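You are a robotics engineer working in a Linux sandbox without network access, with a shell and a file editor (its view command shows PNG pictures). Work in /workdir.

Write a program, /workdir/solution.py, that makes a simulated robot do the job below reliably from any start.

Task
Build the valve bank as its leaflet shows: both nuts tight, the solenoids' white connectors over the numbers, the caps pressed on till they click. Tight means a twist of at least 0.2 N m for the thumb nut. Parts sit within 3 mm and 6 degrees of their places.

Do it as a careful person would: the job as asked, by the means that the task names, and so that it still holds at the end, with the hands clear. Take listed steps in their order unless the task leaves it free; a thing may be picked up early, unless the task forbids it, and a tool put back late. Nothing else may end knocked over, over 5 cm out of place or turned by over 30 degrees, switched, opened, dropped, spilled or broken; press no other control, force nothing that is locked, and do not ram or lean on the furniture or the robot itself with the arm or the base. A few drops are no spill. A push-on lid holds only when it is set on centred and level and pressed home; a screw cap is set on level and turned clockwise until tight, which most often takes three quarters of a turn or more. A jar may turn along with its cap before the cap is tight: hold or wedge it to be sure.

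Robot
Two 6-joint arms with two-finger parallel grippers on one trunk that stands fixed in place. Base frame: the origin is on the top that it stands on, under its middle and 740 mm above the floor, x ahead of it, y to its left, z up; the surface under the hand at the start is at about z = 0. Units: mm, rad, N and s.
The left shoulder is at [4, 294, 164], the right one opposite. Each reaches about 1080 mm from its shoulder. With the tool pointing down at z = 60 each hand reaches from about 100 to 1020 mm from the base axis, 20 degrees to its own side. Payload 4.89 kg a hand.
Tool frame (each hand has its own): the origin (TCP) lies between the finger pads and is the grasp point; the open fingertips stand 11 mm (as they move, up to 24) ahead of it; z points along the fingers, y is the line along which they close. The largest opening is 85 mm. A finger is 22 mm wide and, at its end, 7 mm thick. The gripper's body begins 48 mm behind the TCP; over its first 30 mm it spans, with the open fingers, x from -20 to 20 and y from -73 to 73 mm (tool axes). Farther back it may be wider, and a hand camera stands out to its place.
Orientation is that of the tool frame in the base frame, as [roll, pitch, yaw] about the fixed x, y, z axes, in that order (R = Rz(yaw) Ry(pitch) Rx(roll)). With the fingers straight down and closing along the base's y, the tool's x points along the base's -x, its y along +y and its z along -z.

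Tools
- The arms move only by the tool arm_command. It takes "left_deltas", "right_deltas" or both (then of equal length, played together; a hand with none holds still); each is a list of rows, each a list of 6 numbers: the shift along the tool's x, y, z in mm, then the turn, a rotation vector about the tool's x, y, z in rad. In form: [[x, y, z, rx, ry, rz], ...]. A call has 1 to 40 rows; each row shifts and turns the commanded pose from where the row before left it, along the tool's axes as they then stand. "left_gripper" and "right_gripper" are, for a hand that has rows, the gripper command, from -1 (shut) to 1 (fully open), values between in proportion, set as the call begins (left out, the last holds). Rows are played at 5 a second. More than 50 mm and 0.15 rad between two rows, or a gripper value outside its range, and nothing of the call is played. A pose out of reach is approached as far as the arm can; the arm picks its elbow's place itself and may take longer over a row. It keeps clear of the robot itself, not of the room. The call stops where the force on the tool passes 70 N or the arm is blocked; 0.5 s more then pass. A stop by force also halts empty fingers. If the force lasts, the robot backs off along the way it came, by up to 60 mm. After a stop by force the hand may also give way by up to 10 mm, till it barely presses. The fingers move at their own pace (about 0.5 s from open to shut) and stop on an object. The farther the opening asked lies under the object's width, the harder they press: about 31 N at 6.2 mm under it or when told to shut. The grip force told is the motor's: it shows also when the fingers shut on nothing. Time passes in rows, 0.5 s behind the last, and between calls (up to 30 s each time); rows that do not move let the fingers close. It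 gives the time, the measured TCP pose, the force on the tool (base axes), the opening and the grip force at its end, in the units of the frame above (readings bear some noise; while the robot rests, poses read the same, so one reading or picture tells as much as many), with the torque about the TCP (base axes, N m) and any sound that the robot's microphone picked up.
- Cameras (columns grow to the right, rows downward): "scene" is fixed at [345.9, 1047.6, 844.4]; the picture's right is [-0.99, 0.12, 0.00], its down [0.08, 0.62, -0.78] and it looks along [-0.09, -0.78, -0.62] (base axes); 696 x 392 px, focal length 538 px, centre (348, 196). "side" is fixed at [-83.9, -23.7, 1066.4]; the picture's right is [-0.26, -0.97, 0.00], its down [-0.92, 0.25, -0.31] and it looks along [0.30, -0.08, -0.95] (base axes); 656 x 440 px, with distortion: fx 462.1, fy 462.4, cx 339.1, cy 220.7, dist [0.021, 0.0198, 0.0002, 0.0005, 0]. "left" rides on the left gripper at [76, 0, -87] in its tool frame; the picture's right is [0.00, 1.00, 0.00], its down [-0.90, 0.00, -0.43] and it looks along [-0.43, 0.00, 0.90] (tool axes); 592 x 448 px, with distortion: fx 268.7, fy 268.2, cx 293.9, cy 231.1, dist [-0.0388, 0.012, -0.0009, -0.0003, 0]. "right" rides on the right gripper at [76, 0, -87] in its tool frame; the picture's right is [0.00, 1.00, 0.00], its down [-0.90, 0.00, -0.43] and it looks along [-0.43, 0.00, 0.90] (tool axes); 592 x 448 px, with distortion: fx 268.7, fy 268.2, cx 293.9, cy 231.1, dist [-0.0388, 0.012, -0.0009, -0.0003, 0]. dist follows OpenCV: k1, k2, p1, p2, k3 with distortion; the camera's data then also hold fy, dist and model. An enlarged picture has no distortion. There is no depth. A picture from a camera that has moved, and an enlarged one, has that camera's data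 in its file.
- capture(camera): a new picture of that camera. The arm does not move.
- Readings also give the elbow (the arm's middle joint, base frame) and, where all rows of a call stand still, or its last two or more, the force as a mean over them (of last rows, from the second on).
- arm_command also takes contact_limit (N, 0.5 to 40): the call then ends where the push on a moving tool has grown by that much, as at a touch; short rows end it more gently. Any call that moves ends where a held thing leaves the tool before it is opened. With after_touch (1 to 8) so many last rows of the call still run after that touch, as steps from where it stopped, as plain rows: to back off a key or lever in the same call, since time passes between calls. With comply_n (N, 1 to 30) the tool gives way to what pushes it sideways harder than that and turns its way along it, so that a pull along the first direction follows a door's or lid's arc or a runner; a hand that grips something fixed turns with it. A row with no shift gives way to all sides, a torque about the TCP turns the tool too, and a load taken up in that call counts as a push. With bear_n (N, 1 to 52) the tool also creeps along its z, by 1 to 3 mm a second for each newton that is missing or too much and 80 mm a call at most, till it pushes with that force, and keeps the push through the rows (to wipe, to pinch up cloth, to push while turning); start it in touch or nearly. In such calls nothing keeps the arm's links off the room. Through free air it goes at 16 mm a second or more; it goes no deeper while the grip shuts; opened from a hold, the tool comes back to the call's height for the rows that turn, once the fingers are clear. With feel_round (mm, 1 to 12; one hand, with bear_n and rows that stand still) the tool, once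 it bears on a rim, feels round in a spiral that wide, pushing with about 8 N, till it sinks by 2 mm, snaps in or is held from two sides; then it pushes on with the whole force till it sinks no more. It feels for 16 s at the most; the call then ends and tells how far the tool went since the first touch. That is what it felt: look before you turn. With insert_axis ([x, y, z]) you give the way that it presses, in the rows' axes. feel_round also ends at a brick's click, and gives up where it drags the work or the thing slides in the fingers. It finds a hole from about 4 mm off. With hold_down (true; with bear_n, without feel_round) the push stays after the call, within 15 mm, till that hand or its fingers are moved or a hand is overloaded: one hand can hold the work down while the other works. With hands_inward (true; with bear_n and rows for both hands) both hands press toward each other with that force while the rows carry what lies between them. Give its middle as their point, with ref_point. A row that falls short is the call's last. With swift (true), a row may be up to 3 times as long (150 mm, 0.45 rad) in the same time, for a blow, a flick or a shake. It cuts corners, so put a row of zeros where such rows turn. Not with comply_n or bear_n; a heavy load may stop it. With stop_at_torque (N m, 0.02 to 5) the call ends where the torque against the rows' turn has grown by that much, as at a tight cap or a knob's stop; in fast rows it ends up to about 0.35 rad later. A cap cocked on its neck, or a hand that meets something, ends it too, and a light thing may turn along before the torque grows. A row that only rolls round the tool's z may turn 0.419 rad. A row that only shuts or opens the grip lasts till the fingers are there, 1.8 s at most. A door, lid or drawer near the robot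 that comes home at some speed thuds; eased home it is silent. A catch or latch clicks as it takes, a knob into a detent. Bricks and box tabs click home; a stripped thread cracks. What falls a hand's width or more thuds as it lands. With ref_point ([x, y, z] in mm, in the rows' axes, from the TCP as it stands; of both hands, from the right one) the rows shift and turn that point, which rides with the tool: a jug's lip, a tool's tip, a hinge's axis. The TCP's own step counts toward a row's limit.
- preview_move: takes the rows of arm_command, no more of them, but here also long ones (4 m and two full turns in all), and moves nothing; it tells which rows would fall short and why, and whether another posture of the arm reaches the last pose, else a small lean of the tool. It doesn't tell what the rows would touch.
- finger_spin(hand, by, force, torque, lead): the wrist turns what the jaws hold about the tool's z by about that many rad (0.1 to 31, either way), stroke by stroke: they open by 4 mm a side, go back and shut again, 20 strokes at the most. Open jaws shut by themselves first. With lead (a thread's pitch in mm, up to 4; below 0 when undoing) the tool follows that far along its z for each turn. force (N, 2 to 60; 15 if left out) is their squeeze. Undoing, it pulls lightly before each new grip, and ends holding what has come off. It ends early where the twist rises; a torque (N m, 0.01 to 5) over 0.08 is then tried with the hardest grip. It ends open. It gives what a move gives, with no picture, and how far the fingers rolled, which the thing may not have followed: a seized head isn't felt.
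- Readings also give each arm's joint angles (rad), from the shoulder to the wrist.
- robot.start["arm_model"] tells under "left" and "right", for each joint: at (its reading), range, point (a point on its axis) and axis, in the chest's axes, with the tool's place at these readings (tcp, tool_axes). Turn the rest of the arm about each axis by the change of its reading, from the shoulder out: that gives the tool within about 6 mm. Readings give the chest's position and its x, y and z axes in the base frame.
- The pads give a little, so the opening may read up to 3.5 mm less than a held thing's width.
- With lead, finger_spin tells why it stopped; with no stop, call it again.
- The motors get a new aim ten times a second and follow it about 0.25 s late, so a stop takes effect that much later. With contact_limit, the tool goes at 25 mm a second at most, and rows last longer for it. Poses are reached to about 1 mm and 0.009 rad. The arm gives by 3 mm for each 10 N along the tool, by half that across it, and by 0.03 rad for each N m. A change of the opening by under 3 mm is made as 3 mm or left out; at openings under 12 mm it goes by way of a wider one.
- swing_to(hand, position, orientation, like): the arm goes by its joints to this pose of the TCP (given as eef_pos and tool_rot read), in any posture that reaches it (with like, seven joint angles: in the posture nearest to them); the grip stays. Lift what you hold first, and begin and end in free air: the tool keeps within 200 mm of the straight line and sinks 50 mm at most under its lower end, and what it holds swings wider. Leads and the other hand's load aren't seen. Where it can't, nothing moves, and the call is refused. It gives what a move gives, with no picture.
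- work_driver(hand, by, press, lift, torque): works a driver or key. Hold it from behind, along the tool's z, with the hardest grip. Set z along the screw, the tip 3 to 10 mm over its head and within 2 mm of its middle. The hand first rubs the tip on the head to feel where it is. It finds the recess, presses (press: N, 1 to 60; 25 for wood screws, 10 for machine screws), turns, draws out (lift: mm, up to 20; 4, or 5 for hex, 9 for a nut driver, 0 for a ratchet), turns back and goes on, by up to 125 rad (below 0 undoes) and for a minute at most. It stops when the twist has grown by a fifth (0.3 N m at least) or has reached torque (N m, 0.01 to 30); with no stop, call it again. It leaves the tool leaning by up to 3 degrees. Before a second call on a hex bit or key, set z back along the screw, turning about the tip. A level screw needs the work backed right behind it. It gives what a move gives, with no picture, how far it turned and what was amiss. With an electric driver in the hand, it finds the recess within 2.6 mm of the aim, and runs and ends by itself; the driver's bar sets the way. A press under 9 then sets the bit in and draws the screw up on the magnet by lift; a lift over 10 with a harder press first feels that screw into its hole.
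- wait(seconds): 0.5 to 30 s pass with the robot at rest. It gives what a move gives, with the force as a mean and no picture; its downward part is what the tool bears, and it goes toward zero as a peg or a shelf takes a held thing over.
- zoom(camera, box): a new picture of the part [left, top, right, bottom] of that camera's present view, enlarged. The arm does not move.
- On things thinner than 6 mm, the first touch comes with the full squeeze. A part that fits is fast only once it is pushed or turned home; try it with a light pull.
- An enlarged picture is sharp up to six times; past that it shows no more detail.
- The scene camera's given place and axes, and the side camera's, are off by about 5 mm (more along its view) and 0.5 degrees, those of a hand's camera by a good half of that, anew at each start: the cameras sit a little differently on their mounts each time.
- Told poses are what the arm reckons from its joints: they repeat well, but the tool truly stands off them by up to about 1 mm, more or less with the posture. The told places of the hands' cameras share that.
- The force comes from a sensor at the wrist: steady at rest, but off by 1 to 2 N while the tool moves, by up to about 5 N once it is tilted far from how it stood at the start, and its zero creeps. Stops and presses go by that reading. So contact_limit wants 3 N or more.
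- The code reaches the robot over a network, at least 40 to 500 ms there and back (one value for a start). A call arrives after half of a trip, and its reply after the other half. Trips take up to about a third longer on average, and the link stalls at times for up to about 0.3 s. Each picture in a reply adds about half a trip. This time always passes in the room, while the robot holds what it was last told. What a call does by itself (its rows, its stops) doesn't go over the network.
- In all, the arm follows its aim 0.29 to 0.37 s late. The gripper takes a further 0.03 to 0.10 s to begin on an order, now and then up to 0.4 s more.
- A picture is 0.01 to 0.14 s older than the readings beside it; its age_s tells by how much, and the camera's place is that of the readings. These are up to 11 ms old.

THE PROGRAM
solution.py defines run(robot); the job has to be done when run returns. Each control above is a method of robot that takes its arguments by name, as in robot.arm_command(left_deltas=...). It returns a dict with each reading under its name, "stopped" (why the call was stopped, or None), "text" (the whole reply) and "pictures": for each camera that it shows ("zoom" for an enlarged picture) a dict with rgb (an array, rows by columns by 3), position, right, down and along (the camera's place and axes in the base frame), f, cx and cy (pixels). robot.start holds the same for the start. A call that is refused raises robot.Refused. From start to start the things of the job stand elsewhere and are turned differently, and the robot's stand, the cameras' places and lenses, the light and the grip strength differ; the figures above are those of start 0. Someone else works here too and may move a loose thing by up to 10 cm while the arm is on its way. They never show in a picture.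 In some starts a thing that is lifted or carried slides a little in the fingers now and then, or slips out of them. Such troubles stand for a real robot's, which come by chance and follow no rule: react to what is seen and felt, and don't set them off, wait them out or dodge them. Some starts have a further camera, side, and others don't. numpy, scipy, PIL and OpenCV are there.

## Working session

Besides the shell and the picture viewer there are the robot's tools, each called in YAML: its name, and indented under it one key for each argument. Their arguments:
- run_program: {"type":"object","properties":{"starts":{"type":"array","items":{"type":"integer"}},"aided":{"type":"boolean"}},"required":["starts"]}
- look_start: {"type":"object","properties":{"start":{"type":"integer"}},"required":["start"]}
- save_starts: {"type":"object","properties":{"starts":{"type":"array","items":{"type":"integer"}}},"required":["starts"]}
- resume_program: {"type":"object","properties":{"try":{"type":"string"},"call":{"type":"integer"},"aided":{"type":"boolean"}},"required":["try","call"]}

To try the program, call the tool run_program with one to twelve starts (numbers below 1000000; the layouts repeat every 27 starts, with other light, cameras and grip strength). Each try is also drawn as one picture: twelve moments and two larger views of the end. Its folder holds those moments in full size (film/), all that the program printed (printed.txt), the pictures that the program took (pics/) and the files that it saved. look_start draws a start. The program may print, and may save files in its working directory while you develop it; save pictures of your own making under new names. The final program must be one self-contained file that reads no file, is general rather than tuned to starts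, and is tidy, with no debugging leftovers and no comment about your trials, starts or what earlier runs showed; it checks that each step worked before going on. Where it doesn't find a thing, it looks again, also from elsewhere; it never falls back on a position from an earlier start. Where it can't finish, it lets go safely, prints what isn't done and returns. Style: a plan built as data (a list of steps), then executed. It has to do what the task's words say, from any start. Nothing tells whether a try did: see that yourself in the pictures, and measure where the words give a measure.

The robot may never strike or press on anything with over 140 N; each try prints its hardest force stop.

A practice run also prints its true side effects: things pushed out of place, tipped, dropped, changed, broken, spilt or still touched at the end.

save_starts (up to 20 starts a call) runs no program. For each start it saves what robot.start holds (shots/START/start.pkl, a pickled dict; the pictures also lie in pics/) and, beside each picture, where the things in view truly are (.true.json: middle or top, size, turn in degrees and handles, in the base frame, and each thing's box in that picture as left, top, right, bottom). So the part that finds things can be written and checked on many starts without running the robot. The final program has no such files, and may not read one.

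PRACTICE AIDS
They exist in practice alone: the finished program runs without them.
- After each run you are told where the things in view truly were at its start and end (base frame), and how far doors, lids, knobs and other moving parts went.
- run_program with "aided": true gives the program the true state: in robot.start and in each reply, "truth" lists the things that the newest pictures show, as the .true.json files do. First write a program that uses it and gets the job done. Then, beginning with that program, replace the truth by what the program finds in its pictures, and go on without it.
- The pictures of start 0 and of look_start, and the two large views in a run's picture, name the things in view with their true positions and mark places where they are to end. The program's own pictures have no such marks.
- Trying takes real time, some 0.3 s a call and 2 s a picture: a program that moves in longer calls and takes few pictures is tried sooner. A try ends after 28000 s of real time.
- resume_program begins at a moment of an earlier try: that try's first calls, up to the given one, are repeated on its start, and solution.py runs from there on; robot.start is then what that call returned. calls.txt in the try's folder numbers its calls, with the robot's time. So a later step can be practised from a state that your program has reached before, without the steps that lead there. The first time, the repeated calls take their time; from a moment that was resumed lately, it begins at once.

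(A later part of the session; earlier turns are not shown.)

run_program:
  starts: [4,9,7,12,13,22,2,5,21,3,6,10]
  aided: true

```text
start 4: the program ran to its end; ended at 898 s after 553 calls; force stops 0; side effects: vb bar was dropped, not set down; picture: runs/042_start4/film.png
truly, at the start (base frame, mm): valve cartridge middle [346.0, 58.0, 39.0], turned -139.0 degrees; valve cartridge middle [319.0, 164.0, 39.0], turned 118.0 degrees; valve cartridge middle [361.0, -6.0, 39.0], turned 130.0 degrees; clamp bar middle [245.0, 311.0, 18.0], turned -84.0 degrees; red solenoid middle [300.0, -278.0, 16.0], turned -69.0 degrees; black solenoid middle [77.0, -174.0, 16.0], turned -130.0 degrees; green solenoid middle [188.0, -11.0, 16.0], turned 82.0 degrees; thumb nut middle [333.0, -333.0, 9.0], turned 95.0 degrees; thumb nut middle [275.0, -380.0, 9.0], turned 168.0 degrees; solenoid cap middle [209.0, -394.0, 8.0], turned -11.0 degrees; solenoid cap middle [135.0, -40.0, 8.0], turned -154.0 degrees; solenoid cap middle [290.0, -200.0, 8.0], turned 110.0 degrees; stock carton middle [599.0, -320.0, 50.0], turned -90.0 degrees; stock carton middle [599.0, 314.0, 45.0], turned -91.0 degrees; valve bank leaflet middle [543.0, -1.0, 133.0], turned -89.0 degrees; stock carton middle [599.0, -500.0, 65.0], turned -90.0 degrees
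truly, at the end (base frame, mm): valve cartridge middle [254.0, -55.0, 61.0], turned -124.0 degrees; valve cartridge middle [254.0, 49.0, 61.0], turned -11.0 degrees; valve cartridge middle [254.0, -3.0, 61.0], turned 148.0 degrees; clamp bar middle [254.0, -2.0, 54.0], turned 90.0 degrees; red solenoid middle [300.0, -278.0, 16.0], turned -69.0 degrees; black solenoid middle [77.0, -174.0, 16.0], turned -130.0 degrees; green solenoid middle [179.0, -15.0, 16.0], turned 87.0 degrees; thumb nut middle [333.0, -333.0, 9.0], turned 95.0 degrees; thumb nut middle [275.0, -380.0, 9.0], turned 168.0 degrees; solenoid cap middle [209.0, -394.0, 8.0], turned -11.0 degrees; solenoid cap middle [319.0, -74.0, 8.0], turned 168.0 degrees; solenoid cap middle [290.0, -200.0, 8.0], turned 110.0 degrees

start 9: the program ran to its end; ended at 817 s after 479 calls; force stops 0; side effects: vb bar was dropped, not set down; picture: runs/042_start9/film.png
truly, at the start (base frame, mm): valve cartridge middle [226.0, 357.0, 39.0], turned 55.0 degrees; valve cartridge middle [352.0, -147.0, 39.0], turned -152.0 degrees; valve cartridge middle [404.0, 181.0, 39.0], turned -7.0 degrees; clamp bar middle [180.0, 184.0, 18.0], turned -118.0 degrees; red solenoid middle [235.0, -596.0, 16.0], turned -83.0 degrees; black solenoid middle [175.0, -91.0, 16.0], turned 66.0 degrees; green solenoid middle [287.0, -326.0, 16.0], turned 27.0 degrees; thumb nut middle [381.0, -399.0, 9.0], turned 44.0 degrees; thumb nut middle [389.0, -451.0, 9.0], turned -77.0 degrees; solenoid cap middle [390.0, -42.0, 8.0], turned -147.0 degrees; solenoid cap middle [332.0, -504.0, 8.0], turned 91.0 degrees; solenoid cap middle [105.0, -223.0, 8.0], turned 16.0 degrees; stock carton middle [599.0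, -420.0, 50.0], turned -89.0 degrees; stock carton middle [599.0, 394.0, 60.0], turned -89.0 degrees; valve bank leaflet middle [528.0, -103.0, 133.0], turned -90.0 degrees; stock carton middle [599.0, 214.0, 45.0], turned -91.0 degrees
truly, at the end (base frame, mm): valve cartridge middle [254.0, -51.0, 61.0], turned -80.0 degrees; valve cartridge middle [254.0, -102.0, 61.0], turned -124.0 degrees; valve cartridge middle [254.0, -155.0, 61.0], turned 36.0 degrees; clamp bar middle [254.0, -103.0, 54.0], turned -90.0 degrees; red solenoid middle [235.0, -596.0, 16.0], turned -83.0 degrees; black solenoid middle [167.0, -95.0, 16.0], turned 75.0 degrees; green solenoid middle [146.0, -5.0, 16.0], turned 135.0 degrees; thumb nut middle [381.0, -399.0, 9.0], turned 44.0 degrees; thumb nut middle [389.0, -451.0, 9.0], turned -77.0 degrees; solenoid cap middle [390.0, -42.0, 8.0], turned -147.0 degrees; solenoid cap middle [332.0, -504.0, 8.0], turned 91.0 degrees; solenoid cap middle [105.0, -223.0, 8.0], turned 16.0 degrees

start 7: the program ran to its end; ended at 640 s after 448 calls; force stops 0; side effects: vb bar was dropped, not set down; picture: runs/042_start7/film.png
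truly, at the start (base frame, mm): valve cartridge middle [159.0, 52.0, 39.0], turned -170.0 degrees; valve cartridge middle [377.0, 142.0, 39.0], turned 121.0 degrees; valve cartridge middle [350.0, -61.0, 39.0], turned -22.0 degrees; clamp bar middle [212.0, 332.0, 18.0], turned -91.0 degrees; red solenoid middle [313.0, -465.0, 16.0], turned 65.0 degrees; black solenoid middle [249.0, -293.0, 16.0], turned -38.0 degrees; green solenoid middle [386.0, -316.0, 16.0], turned 33.0 degrees; thumb nut middle [340.0, -238.0, 9.0], turned -82.0 degrees; thumb nut middle [63.0, -285.0, 9.0], turned 74.0 degrees; solenoid cap middle [100.0, -6.0, 8.0], turned -30.0 degrees; solenoid cap middle [396.0, -145.0, 8.0], turned 74.0 degrees; solenoid cap middle [346.0, -179.0, 8.0], turned -135.0 degrees; stock carton middle [599.0, 314.0, 45.0], turned -91.0 degrees; stock carton middle [599.0, 494.0, 60.0], turned -90.0 degrees; valve bank leaflet middle [528.0, -3.0, 133.0], turned -90.0 degrees; stock carton middle [599.0, -320.0, 50.0], turned -90.0 degrees
truly, at the end (base frame, mm): valve cartridge middle [254.0, 49.0, 61.0], turned 87.0 degrees; valve cartridge middle [254.0, -55.0, 61.0], turned 138.0 degrees; valve cartridge middle [254.0, -3.0, 61.0], turned -13.0 degrees; clamp bar middle [254.0, -3.0, 54.0], turned -90.0 degrees; red solenoid middle [313.0, -465.0, 16.0], turned 65.0 degrees; black solenoid middle [249.0, -293.0, 16.0], turned -38.0 degrees; green solenoid middle [386.0, -316.0, 16.0], turned 33.0 degrees; thumb nut middle [340.0, -238.0, 9.0], turned -82.0 degrees; thumb nut middle [63.0, -285.0, 9.0], turned 74.0 degrees; solenoid cap middle [100.0, -6.0, 8.0], turned -30.0 degrees; solenoid cap middle [396.0, -145.0, 8.0], turned 74.0 degrees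; solenoid cap middle [346.0, -179.0, 8.0], turned -135.0 degrees

start 12: the program ran to its end; ended at 643 s after 411 calls; force stops 0; side effects: vb bar was dropped, not set down; picture: runs/042_start12/film.png
truly, at the start (base frame, mm): valve cartridge middle [326.0, 106.0, 39.0], turned 9.0 degrees; valve cartridge middle [363.0, 302.0, 39.0], turned -50.0 degrees; valve cartridge middle [14.0, 234.0, 39.0], turned -98.0 degrees; clamp bar middle [202.0, 336.0, 18.0], turned -89.0 degrees; red solenoid middle [101.0, -15.0, 16.0], turned 90.0 degrees; black solenoid middle [113.0, 75.0, 16.0], turned -75.0 degrees; green solenoid middle [355.0, -260.0, 16.0], turned -141.0 degrees; thumb nut middle [300.0, -39.0, 9.0], turned -74.0 degrees; thumb nut middle [260.0, -369.0, 9.0], turned 64.0 degrees; solenoid cap middle [94.0, -269.0, 8.0], turned 104.0 degrees; solenoid cap middle [131.0, -313.0, 8.0], turned 128.0 degrees; solenoid cap middle [206.0, -252.0, 8.0], turned 162.0 degrees; valve bank leaflet middle [485.0, 43.0, 133.0], turned -91.0 degrees; stock carton middle [549.0, -270.0, 50.0], turned -90.0 degrees; stock carton middle [549.0, 364.0, 45.0], turned -91.0 degrees; cartridge rack middle [326.0, 310.0, 10.0], turned -84.0 degrees
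truly, at the end (base frame, mm): valve cartridge middle [204.0, 47.0, 61.0], turned 24.0 degrees; valve cartridge middle [204.0, -5.0, 61.0], turned -21.0 degrees; valve cartridge middle [204.0, 99.0, 61.0], turned 148.0 degrees; clamp bar middle [204.0, 47.0, 54.0], turned -90.0 degrees; red solenoid middle [101.0, -15.0, 16.0], turned 90.0 degrees; black solenoid middle [113.0, 75.0, 16.0], turned -75.0 degrees; green solenoid middle [355.0, -260.0, 16.0], turned -141.0 degrees; thumb nut middle [357.0, -55.0, 9.0], turned -51.0 degrees; thumb nut middle [260.0, -369.0, 9.0], turned 64.0 degrees; solenoid cap middle [94.0, -269.0, 8.0], turned 104.0 degrees; solenoid cap middle [131.0, -313.0, 8.0], turned 128.0 degrees; solenoid cap middle [206.0, -252.0, 8.0], turned 162.0 degrees

start 13: the program ran to its end; ended at 574 s after 294 calls; force stops 0; side effects: none; picture: runs/042_start13/film.png
truly, at the start (base frame, mm): valve cartridge middle [413.0, 422.0, 39.0], turned -24.0 degrees; valve cartridge middle [388.0, 22.0, 39.0], turned -160.0 degrees; valve cartridge middle [426.0, 278.0, 39.0], turned 78.0 degrees; clamp bar middle [189.0, 221.0, 18.0], turned -119.0 degrees; red solenoid middle [267.0, -381.0, 16.0], turned -111.0 degrees; black solenoid middle [311.0, -303.0, 16.0], turned 160.0 degrees; green solenoid middle [314.0, -190.0, 16.0], turned -121.0 degrees; thumb nut middle [90.0, -244.0, 9.0], turned 54.0 degrees; thumb nut middle [303.0, -458.0, 9.0], turned -148.0 degrees; solenoid cap middle [433.0, -287.0, 8.0], turned -52.0 degrees; solenoid cap middle [339.0, 34.0, 8.0], turned -29.0 degrees; solenoid cap middle [163.0, -229.0, 8.0], turned -174.0 degrees; stock carton middle [599.0, 314.0, 45.0], turned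 -91.0 degrees; stock carton middle [599.0, -320.0, 50.0], turned -90.0 degrees; stock carton middle [599.0, 494.0, 60.0], turned -90.0 degrees; valve bank leaflet middle [528.0, -3.0, 133.0], turned -90.0 degrees
truly, at the end (base frame, mm): valve cartridge middle [254.0, -55.0, 61.0], turned -85.0 degrees; valve cartridge middle [254.0, 49.0, 61.0], turned 139.0 degrees; valve cartridge middle [254.0, -3.0, 61.0], turned 138.0 degrees; clamp bar middle [192.0, 41.0, 8.0], turned -96.0 degrees; red solenoid middle [267.0, -381.0, 16.0], turned -111.0 degrees; black solenoid middle [311.0, -303.0, 16.0], turned 160.0 degrees; green solenoid middle [314.0, -190.0, 16.0], turned -121.0 degrees; thumb nut middle [90.0, -244.0, 9.0], turned 54.0 degrees; thumb nut middle [303.0, -458.0, 9.0], turned -148.0 degrees; solenoid cap middle [433.0, -287.0, 8.0], turned -52.0 degrees; solenoid cap middle [339.0, 34.0, 8.0], turned -29.0 degrees; solenoid cap middle [163.0, -229.0, 8.0], turned -174.0 degrees

start 22: the program ran to its end; ended at 707 s after 445 calls; force stops 0; side effects: vb bar was dropped, not set down; picture: runs/042_start22/film.png
truly, at the start (base frame, mm): valve cartridge middle [71.0, 166.0, 39.0], turned -72.0 degrees; valve cartridge middle [407.0, 291.0, 39.0], turned 7.0 degrees; valve cartridge middle [342.0, 118.0, 39.0], turned -42.0 degrees; clamp bar middle [240.0, 219.0, 18.0], turned -90.0 degrees; red solenoid middle [393.0, -272.0, 16.0], turned 3.0 degrees; black solenoid middle [362.0, -162.0, 16.0], turned -86.0 degrees; green solenoid middle [375.0, -370.0, 16.0], turned -111.0 degrees; thumb nut middle [246.0, -430.0, 9.0], turned -100.0 degrees; solenoid cap middle [431.0, -331.0, 8.0], turned 138.0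 degrees; solenoid cap middle [370.0, 10.0, 8.0], turned -122.0 degrees; solenoid cap middle [199.0, -262.0, 8.0], turned 129.0 degrees; valve bank leaflet middle [532.0, -58.0, 133.0], turned -90.0 degrees; stock carton middle [599.0, 264.0, 45.0], turned -91.0 degrees; stock carton middle [599.0, -370.0, 50.0], turned -90.0 degrees; stock carton middle [599.0, -550.0, 65.0], turned -90.0 degrees; cartridge rack middle [327.0, 247.0, 10.0], turned -90.0 degrees
truly, at the end (base frame, mm): valve cartridge middle [254.0, -1.0, 61.0], turned -12.0 degrees; valve cartridge middle [254.0, -105.0, 61.0], turned 36.0 degrees; valve cartridge middle [254.0, -53.0, 61.0], turned -26.0 degrees; clamp bar middle [254.0, -53.0, 54.0], turned 90.0 degrees; red solenoid middle [393.0, -272.0, 16.0], turned 3.0 degrees; black solenoid middle [362.0, -162.0, 16.0], turned -86.0 degrees; green solenoid middle [375.0, -370.0, 16.0], turned -111.0 degrees; thumb nut middle [246.0, -430.0, 9.0], turned -100.0 degrees; thumb nut middle [87.0, -297.0, 9.0], turned 7.0 degrees; solenoid cap middle [431.0, -331.0, 8.0], turned 138.0 degrees; solenoid cap middle [370.0, 10.0, 8.0], turned -122.0 degrees; solenoid cap middle [199.0, -262.0, 8.0], turned 129.0 degrees

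start 2: the program ran to its end; ended at 1716 s after 982 calls; force stops 0; side effects: vb valve0 on the floor; vb valve2 was dropped, not set down; vb valve1 was dropped, not set down; picture: runs/042_start2/film.png
truly, at the start (base frame, mm): valve cartridge middle [61.0, 153.0, 39.0], turned -86.0 degrees; valve cartridge middle [405.0, 198.0, 39.0], turned 59.0 degrees; valve cartridge middle [366.0, 76.0, 11.0], turned 134.0 degrees; clamp bar middle [223.0, 337.0, 18.0], turned -82.0 degrees; red solenoid middle [123.0, -92.0, 16.0], turned -27.0 degrees; black solenoid middle [271.0, -392.0, 16.0], turned -27.0 degrees; green solenoid middle [277.0, -182.0, 16.0], turned -135.0 degrees; thumb nut middle [196.0, -455.0, 9.0], turned -158.0 degrees; thumb nut middle [406.0, -264.0, 9.0], turned 28.0 degrees; solenoid cap middle [174.0, -219.0, 8.0], turned 15.0 degrees; solenoid cap middle [382.0, -344.0, 8.0], turned -146.0 degrees; solenoid cap middle [62.0, -163.0, 8.0], turned 153.0 degrees; stock carton middle [599.0, 314.0, 45.0], turned -91.0 degrees; valve bank leaflet middle [569.0, -5.0, 133.0], turned -91.0 degrees; stock carton middle [599.0, -320.0, 50.0], turned -90.0 degrees; cartridge rack middle [327.0, 297.0, 10.0], turned -90.0 degrees
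truly, at the end (base frame, mm): valve cartridge middle [397.0, 99.0, 12.0], turned 24.0 degrees; valve cartridge middle [254.0, 49.0, 61.0], turned -173.0 degrees; clamp bar middle [223.0, 337.0, 18.0], turned -82.0 degrees; red solenoid middle [123.0, -92.0, 16.0], turned -27.0 degrees; black solenoid middle [271.0, -392.0, 16.0], turned -27.0 degrees; green solenoid middle [277.0, -182.0, 16.0], turned -135.0 degrees; thumb nut middle [196.0, -455.0, 9.0], turned -158.0 degrees; thumb nut middle [428.0, -206.0, 9.0], turned 44.0 degrees; solenoid cap middle [174.0, -219.0, 8.0], turned 15.0 degrees; solenoid cap middle [382.0, -344.0, 8.0], turned -146.0 degrees; solenoid cap middle [62.0, -163.0, 8.0], turned 153.0 degrees
dev time cap

start 5: the program ran to its end; ended at 1521 s after 869 calls; force stops 0; side effects: vb valve1 was dropped, not set down; vb valve0 was dropped, not set down; vb valve2 was dropped, not set down; picture: runs/042_start5/film.png
truly, at the start (base frame, mm): valve cartridge middle [359.0, 173.0, 39.0], turned -118.0 degrees; valve cartridge middle [68.0, -41.0, 39.0], turned -97.0 degrees; valve cartridge middle [293.0, -24.0, 39.0], turned -10.0 degrees; clamp bar middle [163.0, 234.0, 18.0], turned -96.0 degrees; red solenoid middle [181.0, -387.0, 16.0], turned 111.0 degrees; black solenoid middle [239.0, -505.0, 16.0], turned 41.0 degrees; green solenoid middle [321.0, -206.0, 16.0], turned -32.0 degrees; thumb nut middle [277.0, -413.0, 9.0], turned 133.0 degrees; thumb nut middle [220.0, -333.0, 9.0], turned -93.0 degrees; solenoid cap middle [347.0, -494.0, 8.0], turned 168.0 degrees; solenoid cap middle [350.0, -52.0, 8.0], turned -27.0 degrees; solenoid cap middle [351.0, -355.0, 8.0], turned -101.0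 degrees; stock carton middle [549.0, 214.0, 45.0], turned -91.0 degrees; valve bank leaflet middle [478.0, -103.0, 133.0], turned -90.0 degrees; stock carton middle [549.0, -600.0, 65.0], turned -90.0 degrees; stock carton middle [549.0, 394.0, 60.0], turned -89.0 degrees
truly, at the end (base frame, mm): valve cartridge middle [204.0, -51.0, 61.0], turned 176.0 degrees; valve cartridge middle [319.0, 20.0, 12.0], turned -135.0 degrees; valve cartridge middle [360.0, -47.0, 22.0], turned 16.0 degrees; clamp bar middle [163.0, 234.0, 18.0], turned -96.0 degrees; red solenoid middle [181.0, -387.0, 16.0], turned 111.0 degrees; black solenoid middle [239.0, -505.0, 16.0], turned 41.0 degrees; green solenoid middle [321.0, -206.0, 16.0], turned -32.0 degrees; thumb nut middle [277.0, -413.0, 9.0], turned 133.0 degrees; thumb nut middle [220.0, -333.0, 9.0], turned -93.0 degrees; solenoid cap middle [347.0, -494.0, 8.0], turned 168.0 degrees; solenoid cap middle [370.0, -73.0, 9.0], turned 80.0 degrees; solenoid cap middle [351.0, -355.0, 8.0], turned -101.0 degrees; cartridge rack middle [277.0, 197.0, 10.0], turned -90.0 degrees; bar rest middle [163.0, 234.0, 7.0], turned -96.0 degrees; valve bank leaflet middle [478.0, -103.0, 133.0], turned -90.0 degrees; stock carton middle [549.0, 214.0, 45.0], turned -91.0 degrees
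dev time cap

start 21: the program ran to its end; ended at 1619 s after 810 calls; force stops 0; side effects: vb valve1 was dropped, not set down; vb valve0 was dropped, not set down; vb valve2 was dropped, not set down; picture: runs/042_start21/film.png
truly, at the start (base frame, mm): valve cartridge middle [399.0, 157.0, 39.0], turned 121.0 degrees; valve cartridge middle [248.0, 120.0, 11.0], turned 18.0 degrees; valve cartridge middle [356.0, -8.0, 39.0], turned 44.0 degrees; clamp bar middle [192.0, 231.0, 18.0], turned -118.0 degrees; red solenoid middle [308.0, -476.0, 16.0], turned -174.0 degrees; black solenoid middle [356.0, -84.0, 16.0], turned -117.0 degrees; green solenoid middle [402.0, -460.0, 16.0], turned -7.0 degrees; thumb nut middle [170.0, -500.0, 9.0], turned -66.0 degrees; thumb nut middle [350.0, -215.0, 9.0], turned -3.0 degrees; solenoid cap middle [101.0, -87.0, 8.0], turned 51.0 degrees; solenoid cap middle [413.0, -347.0, 8.0], turned 36.0 degrees; solenoid cap middle [227.0, -521.0, 8.0], turned -31.0 degrees; stock carton middle [599.0, 214.0, 45.0], turned -91.0 degrees; valve bank leaflet middle [528.0, -103.0, 133.0], turned -90.0 degrees; stock carton middle [599.0, 394.0, 60.0], turned -90.0 degrees; cartridge rack middle [327.0, 197.0, 10.0], turned -90.0 degrees
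truly, at the end (base frame, mm): valve cartridge middle [295.0, -184.0, 37.0], turned 141.0 degrees; valve cartridge middle [254.0, -51.0, 61.0], turned 57.0 degrees; valve cartridge middle [253.0, -103.0, 61.0], turned -169.0 degrees; clamp bar middle [192.0, 231.0, 18.0], turned -118.0 degrees; red solenoid middle [308.0, -478.0, 16.0], turned -172.0 degrees; black solenoid middle [356.0, -84.0, 16.0], turned -117.0 degrees; green solenoid middle [402.0, -460.0, 16.0], turned -7.0 degrees; thumb nut middle [170.0, -500.0, 9.0], turned -66.0 degrees; thumb nut middle [350.0, -215.0, 9.0], turned -3.0 degrees; solenoid cap middle [101.0, -87.0, 8.0], turned 51.0 degrees; solenoid cap middle [413.0, -347.0, 8.0], turned 36.0 degrees; solenoid cap middle [227.0, -521.0, 8.0], turned -31.0 degrees
dev time cap

start 3: the program ran to its end; ended at 1099 s after 661 calls; force stops 0; side effects: vb coil black was dropped, not set down; vb coil red was dropped, not set down; picture: runs/042_start3/film.png
truly, at the start (base frame, mm): valve cartridge middle [392.0, 192.0, 39.0], turned 177.0 degrees; valve cartridge middle [384.0, 79.0, 39.0], turned -21.0 degrees; valve cartridge middle [389.0, -124.0, 39.0], turned 76.0 degrees; clamp bar middle [174.0, 204.0, 18.0], turned -73.0 degrees; red solenoid middle [213.0, -501.0, 16.0], turned -93.0 degrees; black solenoid middle [151.0, -174.0, 16.0], turned -39.0 degrees; green solenoid middle [329.0, -276.0, 16.0], turned 117.0 degrees; thumb nut middle [271.0, -374.0, 9.0], turned 75.0 degrees; thumb nut middle [98.0, -262.0, 9.0], turned -19.0 degrees; solenoid cap middle [164.0, -30.0, 8.0], turned -73.0 degrees; solenoid cap middle [349.0, -408.0, 8.0], turned 74.0 degrees; solenoid cap middle [375.0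, -607.0, 8.0], turned -50.0 degrees; stock carton middle [599.0, 214.0, 45.0], turned -91.0 degrees; stock carton middle [599.0, -420.0, 50.0], turned -89.0 degrees; valve bank leaflet middle [537.0, -103.0, 133.0], turned -91.0 degrees; stock carton middle [599.0, 394.0, 60.0], turned -89.0 degrees
truly, at the end (base frame, mm): valve cartridge middle [254.0, -103.0, 61.0], turned -23.0 degrees; valve cartridge middle [254.0, -155.0, 61.0], turned 11.0 degrees; valve cartridge middle [254.0, -51.0, 61.0], turned 166.0 degrees; clamp bar middle [255.0, -103.0, 54.0], turned -90.0 degrees; red solenoid middle [249.0, -51.0, 74.0], turned -90.0 degrees; black solenoid middle [63.0, -161.0, 15.0], turned 67.0 degrees; green solenoid middle [329.0, -276.0, 16.0], turned 117.0 degrees; thumb nut middle [271.0, -374.0, 9.0], turned 75.0 degrees; thumb nut middle [98.0, -262.0, 9.0], turned -19.0 degrees; solenoid cap middle [164.0, -30.0, 8.0], turned -73.0 degrees; solenoid cap middle [349.0, -408.0, 8.0], turned 74.0 degrees; solenoid cap middle [375.0, -607.0, 8.0], turned -50.0 degrees; bar rest middle [174.0, 204.0, 7.0], turned -73.0 degrees

start 6: the program ran to its end; ended at 1318 s after 879 calls; force stops 0; side effects: vb coil red was dropped, not set down; vb coil green was dropped, not set down; vb coil black was dropped, not set down; picture: runs/042_start6/film.png
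truly, at the start (base frame, mm): valve cartridge middle [143.0, 107.0, 39.0], turned -56.0 degrees; valve cartridge middle [352.0, -15.0, 39.0], turned 54.0 degrees; valve cartridge middle [347.0, -119.0, 39.0], turned -23.0 degrees; clamp bar middle [216.0, 200.0, 18.0], turned -89.0 degrees; red solenoid middle [325.0, -265.0, 16.0], turned -114.0 degrees; black solenoid middle [148.0, -276.0, 16.0], turned 20.0 degrees; green solenoid middle [134.0, -66.0, 16.0], turned -71.0 degrees; thumb nut middle [285.0, -441.0, 9.0], turned 53.0 degrees; thumb nut middle [427.0, -389.0, 9.0], turned 23.0 degrees; solenoid cap middle [379.0, -536.0, 8.0], turned 39.0 degrees; solenoid cap middle [377.0, -207.0, 8.0], turned -36.0 degrees; stock carton middle [599.0, -420.0, 50.0], turned -89.0 degrees; stock carton middle [599.0, -600.0, 65.0], turned -90.0 degrees; valve bank leaflet middle [519.0, -103.0, 133.0], turned -92.0 degrees; stock carton middle [599.0, 214.0, 45.0], turned -91.0 degrees; cartridge rack middle [327.0, 197.0, 10.0], turned -90.0 degrees
truly, at the end (base frame, mm): valve cartridge middle [254.0, -51.0, 61.0], turned 169.0 degrees; valve cartridge middle [254.0, -103.0, 61.0], turned 99.0 degrees; valve cartridge middle [254.0, -155.0, 61.0], turned -24.0 degrees; clamp bar middle [254.0, -103.0, 54.0], turned -90.0 degrees; red solenoid middle [248.0, -52.0, 74.0], turned -89.0 degrees; black solenoid middle [248.0, -104.0, 74.0], turned -90.0 degrees; green solenoid middle [247.0, -154.0, 74.0], turned -90.0 degrees; thumb nut middle [285.0, -441.0, 9.0], turned 53.0 degrees; thumb nut middle [427.0, -389.0, 9.0], turned 23.0 degrees; solenoid cap middle [379.0, -536.0, 8.0], turned 39.0 degrees; solenoid cap middle [176.0, -362.0, 8.0], turned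 -46.0 degrees; solenoid cap middle [377.0, -207.0, 8.0], turned -36.0 degrees

start 10: the program ran to its end; ended at 1483 s after 781 calls; force stops 0; side effects: vb coil black was dropped, not set down; vb coil red was dropped, not set down; picture: runs/042_start10/film.png
truly, at the start (base frame, mm): valve cartridge middle [397.0, 261.0, 39.0], turned 147.0 degrees; valve cartridge middle [362.0, 177.0, 39.0], turned 173.0 degrees; valve cartridge middle [63.0, 291.0, 39.0], turned 53.0 degrees; clamp bar middle [241.0, 271.0, 18.0], turned -96.0 degrees; red solenoid middle [361.0, -121.0, 16.0], turned -130.0 degrees; black solenoid middle [119.0, -70.0, 16.0], turned -170.0 degrees; green solenoid middle [241.0, -430.0, 16.0], turned -54.0 degrees; thumb nut middle [288.0, -342.0, 9.0], turned -77.0 degrees; thumb nut middle [350.0, -272.0, 9.0], turned -91.0 degrees; solenoid cap middle [120.0, -7.0, 8.0], turned -131.0 degrees; solenoid cap middle [216.0, -192.0, 8.0], turned 139.0 degrees; solenoid cap middle [169.0, -493.0, 8.0], turned -126.0 degrees; stock carton middle [599.0, -320.0, 50.0], turned -90.0 degrees; stock carton middle [599.0, -500.0, 65.0], turned -90.0 degrees; valve bank leaflet middle [528.0, -3.0, 133.0], turned -90.0 degrees; cartridge rack middle [327.0, 297.0, 10.0], turned -90.0 degrees
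truly, at the end (base frame, mm): valve cartridge middle [254.0, -3.0, 61.0], turned 177.0 degrees; valve cartridge middle [254.0, 49.0, 61.0], turned 97.0 degrees; valve cartridge middle [254.0, -55.0, 61.0], turned 40.0 degrees; clamp bar middle [254.0, -3.0, 54.0], turned -90.0 degrees; red solenoid middle [247.0, 48.0, 74.0], turned -91.0 degrees; black solenoid middle [371.0, 197.0, 16.0], turned -79.0 degrees; green solenoid middle [241.0, -430.0, 16.0], turned -54.0 degrees; thumb nut middle [288.0, -342.0, 9.0], turned -77.0 degrees; thumb nut middle [350.0, -272.0, 9.0], turned -91.0 degrees; solenoid cap middle [120.0, -7.0, 8.0], turned -131.0 degrees; solenoid cap middle [216.0, -192.0, 8.0], turned 139.0 degrees; solenoid cap middle [169.0, -493.0, 8.0], turned -126.0 degrees; cartridge rack middle [327.0, 297.0, 10.0], turned -90.0 degrees; bar rest middle [241.0, 271.0, 7.0], turned -96.0 degrees; valve bank leaflet middle [531.0, -3.0, 133.0], turned -90.0 degrees; stock carton middle [599.0, 314.0, 45.0], turned -91.0 degrees
dev time cap
```

```bash
cd /workdir; python3 dev/ds.py 042 2>&1 | cut -c1-220 | head -120; grep -l dragged runs/042_*/log.txt
```

```text
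042_start2 5 tosses, 0 plain; 
   -104,323,-376 41,156),([405,198,39 59,0),([366,76,11 134,101 
   371,229,12 -4,101),([366,76,11 134,101 relay:cartr12x2 
   371,229,12 -4,101),([371,-253,12 -176,101 relay:cartr28 relay:cartr12 
   371,229,12 -4,101),([370,-427,39 -110,0 
   371,229,12 -4,101),([359,-105,12 -166,101 relay:cartr12 relay:cartr77
042_start3 5 tosses, 3 plain; stopped: stopped in row 5 (right hand): DROP something is in way over seat of cartridge relay:cartr12 stopped: stopped in row 16 (right hand): DROP relay:cartr12x4 relay:red s30 
   294,89,23 -125,90 relay:red s30 stopped: stopped in row 6 (right hand): DROP relay:red s46 rp relay:red s46x2 
   63,-162,15 98,90 relay:black46 right arm finds no clear routex6 rp right arm finds no clear routex18 STUCK right arm finds no clear routex4
042_start4 9 tosses, 6 plain; 
   306,87,42 14,161 relay:clamp36 
   155,2,34 114,165 relay:clamp36 
   148,-11,34 19,15 relay:cap19 NOGRIPx2 relay:clamp36 
042_start5 8 tosses, 0 plain; 
   359,173,39 -118,0),([68,-41,39 -97,0),([280,-101,12 154,101 
   314,115,12 -9,101),([68,-41,39 -97,0),([280,-101,12 154,101 
   314,115,12 -9,101),([8,-60,11 -65,101),([280,-101,12 154,101 relay:cartr12x2 
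   313,115,12 -6,101),([8,-60,11 -65,101),([380,168,12 -109,101 relay:cartr77 rp relay:cartr12 
   330,-17,12 24,101),([8,-60,11 -65,101),([380,168,12 -109,101 relay:cartr12 rp relay:cartr12x3 
   204,-51,61 176,0),([8,-60,11 -65,101),([339,2,12 116,101 relay:cartr12x2 
   204,-51,61 176,0),([8,-60,11 -65,101),([360,-47,22 16,71 relay:cartr77 relay:cartr12 
   204,-51,61 176,0),([318,-123,12 -60,101),([360,-47,22 16,71 relay:cartr12
042_start6 12 tosses, 6 plain; 
   342,-145,16 -165,0 red solenoid GONE 
   62,-140,15 23,90 relay:black32 relay:black46 
   66,-97,15 -146,90 relay:green46x2 
   397,-1,15 85,90 relay:green46 rp relay:green32 relay:green30 
   404,-254,15 -110,90 rp relay:green46x2 rp relay:green46x2 
   387,-17,16 78,180 rp relay:green46x2
042_start7 9 tosses, 7 plain; 
   351,-31,4 84,0 stopped: stopped in row 4 (right hand): DROP 
   326,2,4 -93,0 relay:clamp36 stopped: stopped in row 6 (right hand): DROP
042_start9 9 tosses, 6 plain; 
   140,-21,25 -81,11 relay:clamp36 
   312,-141,43 -138,161 relay:green30 rpx2 
   309,-114,41 17,161 relay:clamp36 
042_start10 8 tosses, 3 plain; relay:cartr12 
   409,24,15 -95,90 relay:red s46 stopped: stopped in row 6 (right hand): DROP relay:red s46 red solenoid GONE relay:red s32 relay:red s46 
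   362,-196,16 -70,0 s stopped: stopped in row 5 (left hand): DROP 
   433,-320,15 160,90 relay:red s32 relay:red s46 rp relay:red s46x2 stopped: stopped in row 32 (left hand): DROP 
   187,13,15 120,90 relay:black46x2 rp relay:black46x2 
   396,-84,15 -82,90 relay:black32 relay:black46 rp relay:black46 stopped: stopped in row 12 (left hand): DROP
042_start12 9 tosses, 8 plain; 
   281,21,4 -93,0 relay:clamp36 
042_start13 1 tosses, 0 plain; 
   253,34,103 -95,0 rpx5 no  is found where it was seen rp NOGRIP rp GONE fingers missedx2 NOGRIPx3 STUCK
042_start21 11 tosses, 0 plain; 
   399,157,39 121,0),([248,120,11 18,101),([308,51,13 24,95 
   405,226,12 171,101),([248,120,11 18,101),([308,51,13 24,95 relay:cartr12 
   405,226,12 171,101),([268,-308,12 136,101),([308,51,13 24,95 relay:cartr12 
   405,226,12 171,101),([268,-308,12 136,101),([295,-425,12 133 relay:cartr12x2 
   405,226,12 171,101),([179,34,12 148,101),([295,-425,12 133,1 relay:cartr12x2 fingers came down on something at cartridge relay:cartr12x2 
   405,226,11 173,101),([254,-51,61 57,0),([170,-49,39 -143,0 
   405,226,11 173,101),([254,-51,61 57,0),([82,-1,12 -113,101 relay:cartr28 relay:cartr12 
   378,-44,12 82,101),([254,-51,61 57,0),([82,-1,12 -113,101 relay:cartr12x2 
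   368,-207,24 85,124),([254,-51,61 57,0),([82,-1,12 -113,101 relay:cartr28 rp relay:cartr12 
   368,-207,24 85,124),([254,-51,61 57,0),([81,-159,12 -90,101 relay:cartr12 right arm finds no clear route relay:cartr12x2 
   295,-184,37 141,34),([254,-51,61 57,0),([253,-103,61 -169,0 rp
042_start22 9 tosses, 8 plain; stopped: stopped in row 5 (right hand): DROP 
   401,-16,4 -92,0 relay:clamp36 
runs/042_start12/log.txt
runs/042_start22/log.txt
runs/042_start7/log.txt
runs/042_start9/log.txt
```

```bash
cd /workdir; wc -l src/*
```

```text
    89 src/a_base.py
   135 src/b_shapes.py
   151 src/c_view.py
    89 src/d_kin.py
   148 src/e_room.py
   192 src/f_arm.py
   159 src/g_things.py
   327 src/h_chart.py
   293 src/i_bench.py
   205 src/j_grips.py
   180 src/k_handling.py
   259 src/l_job.py
  2227 total
```

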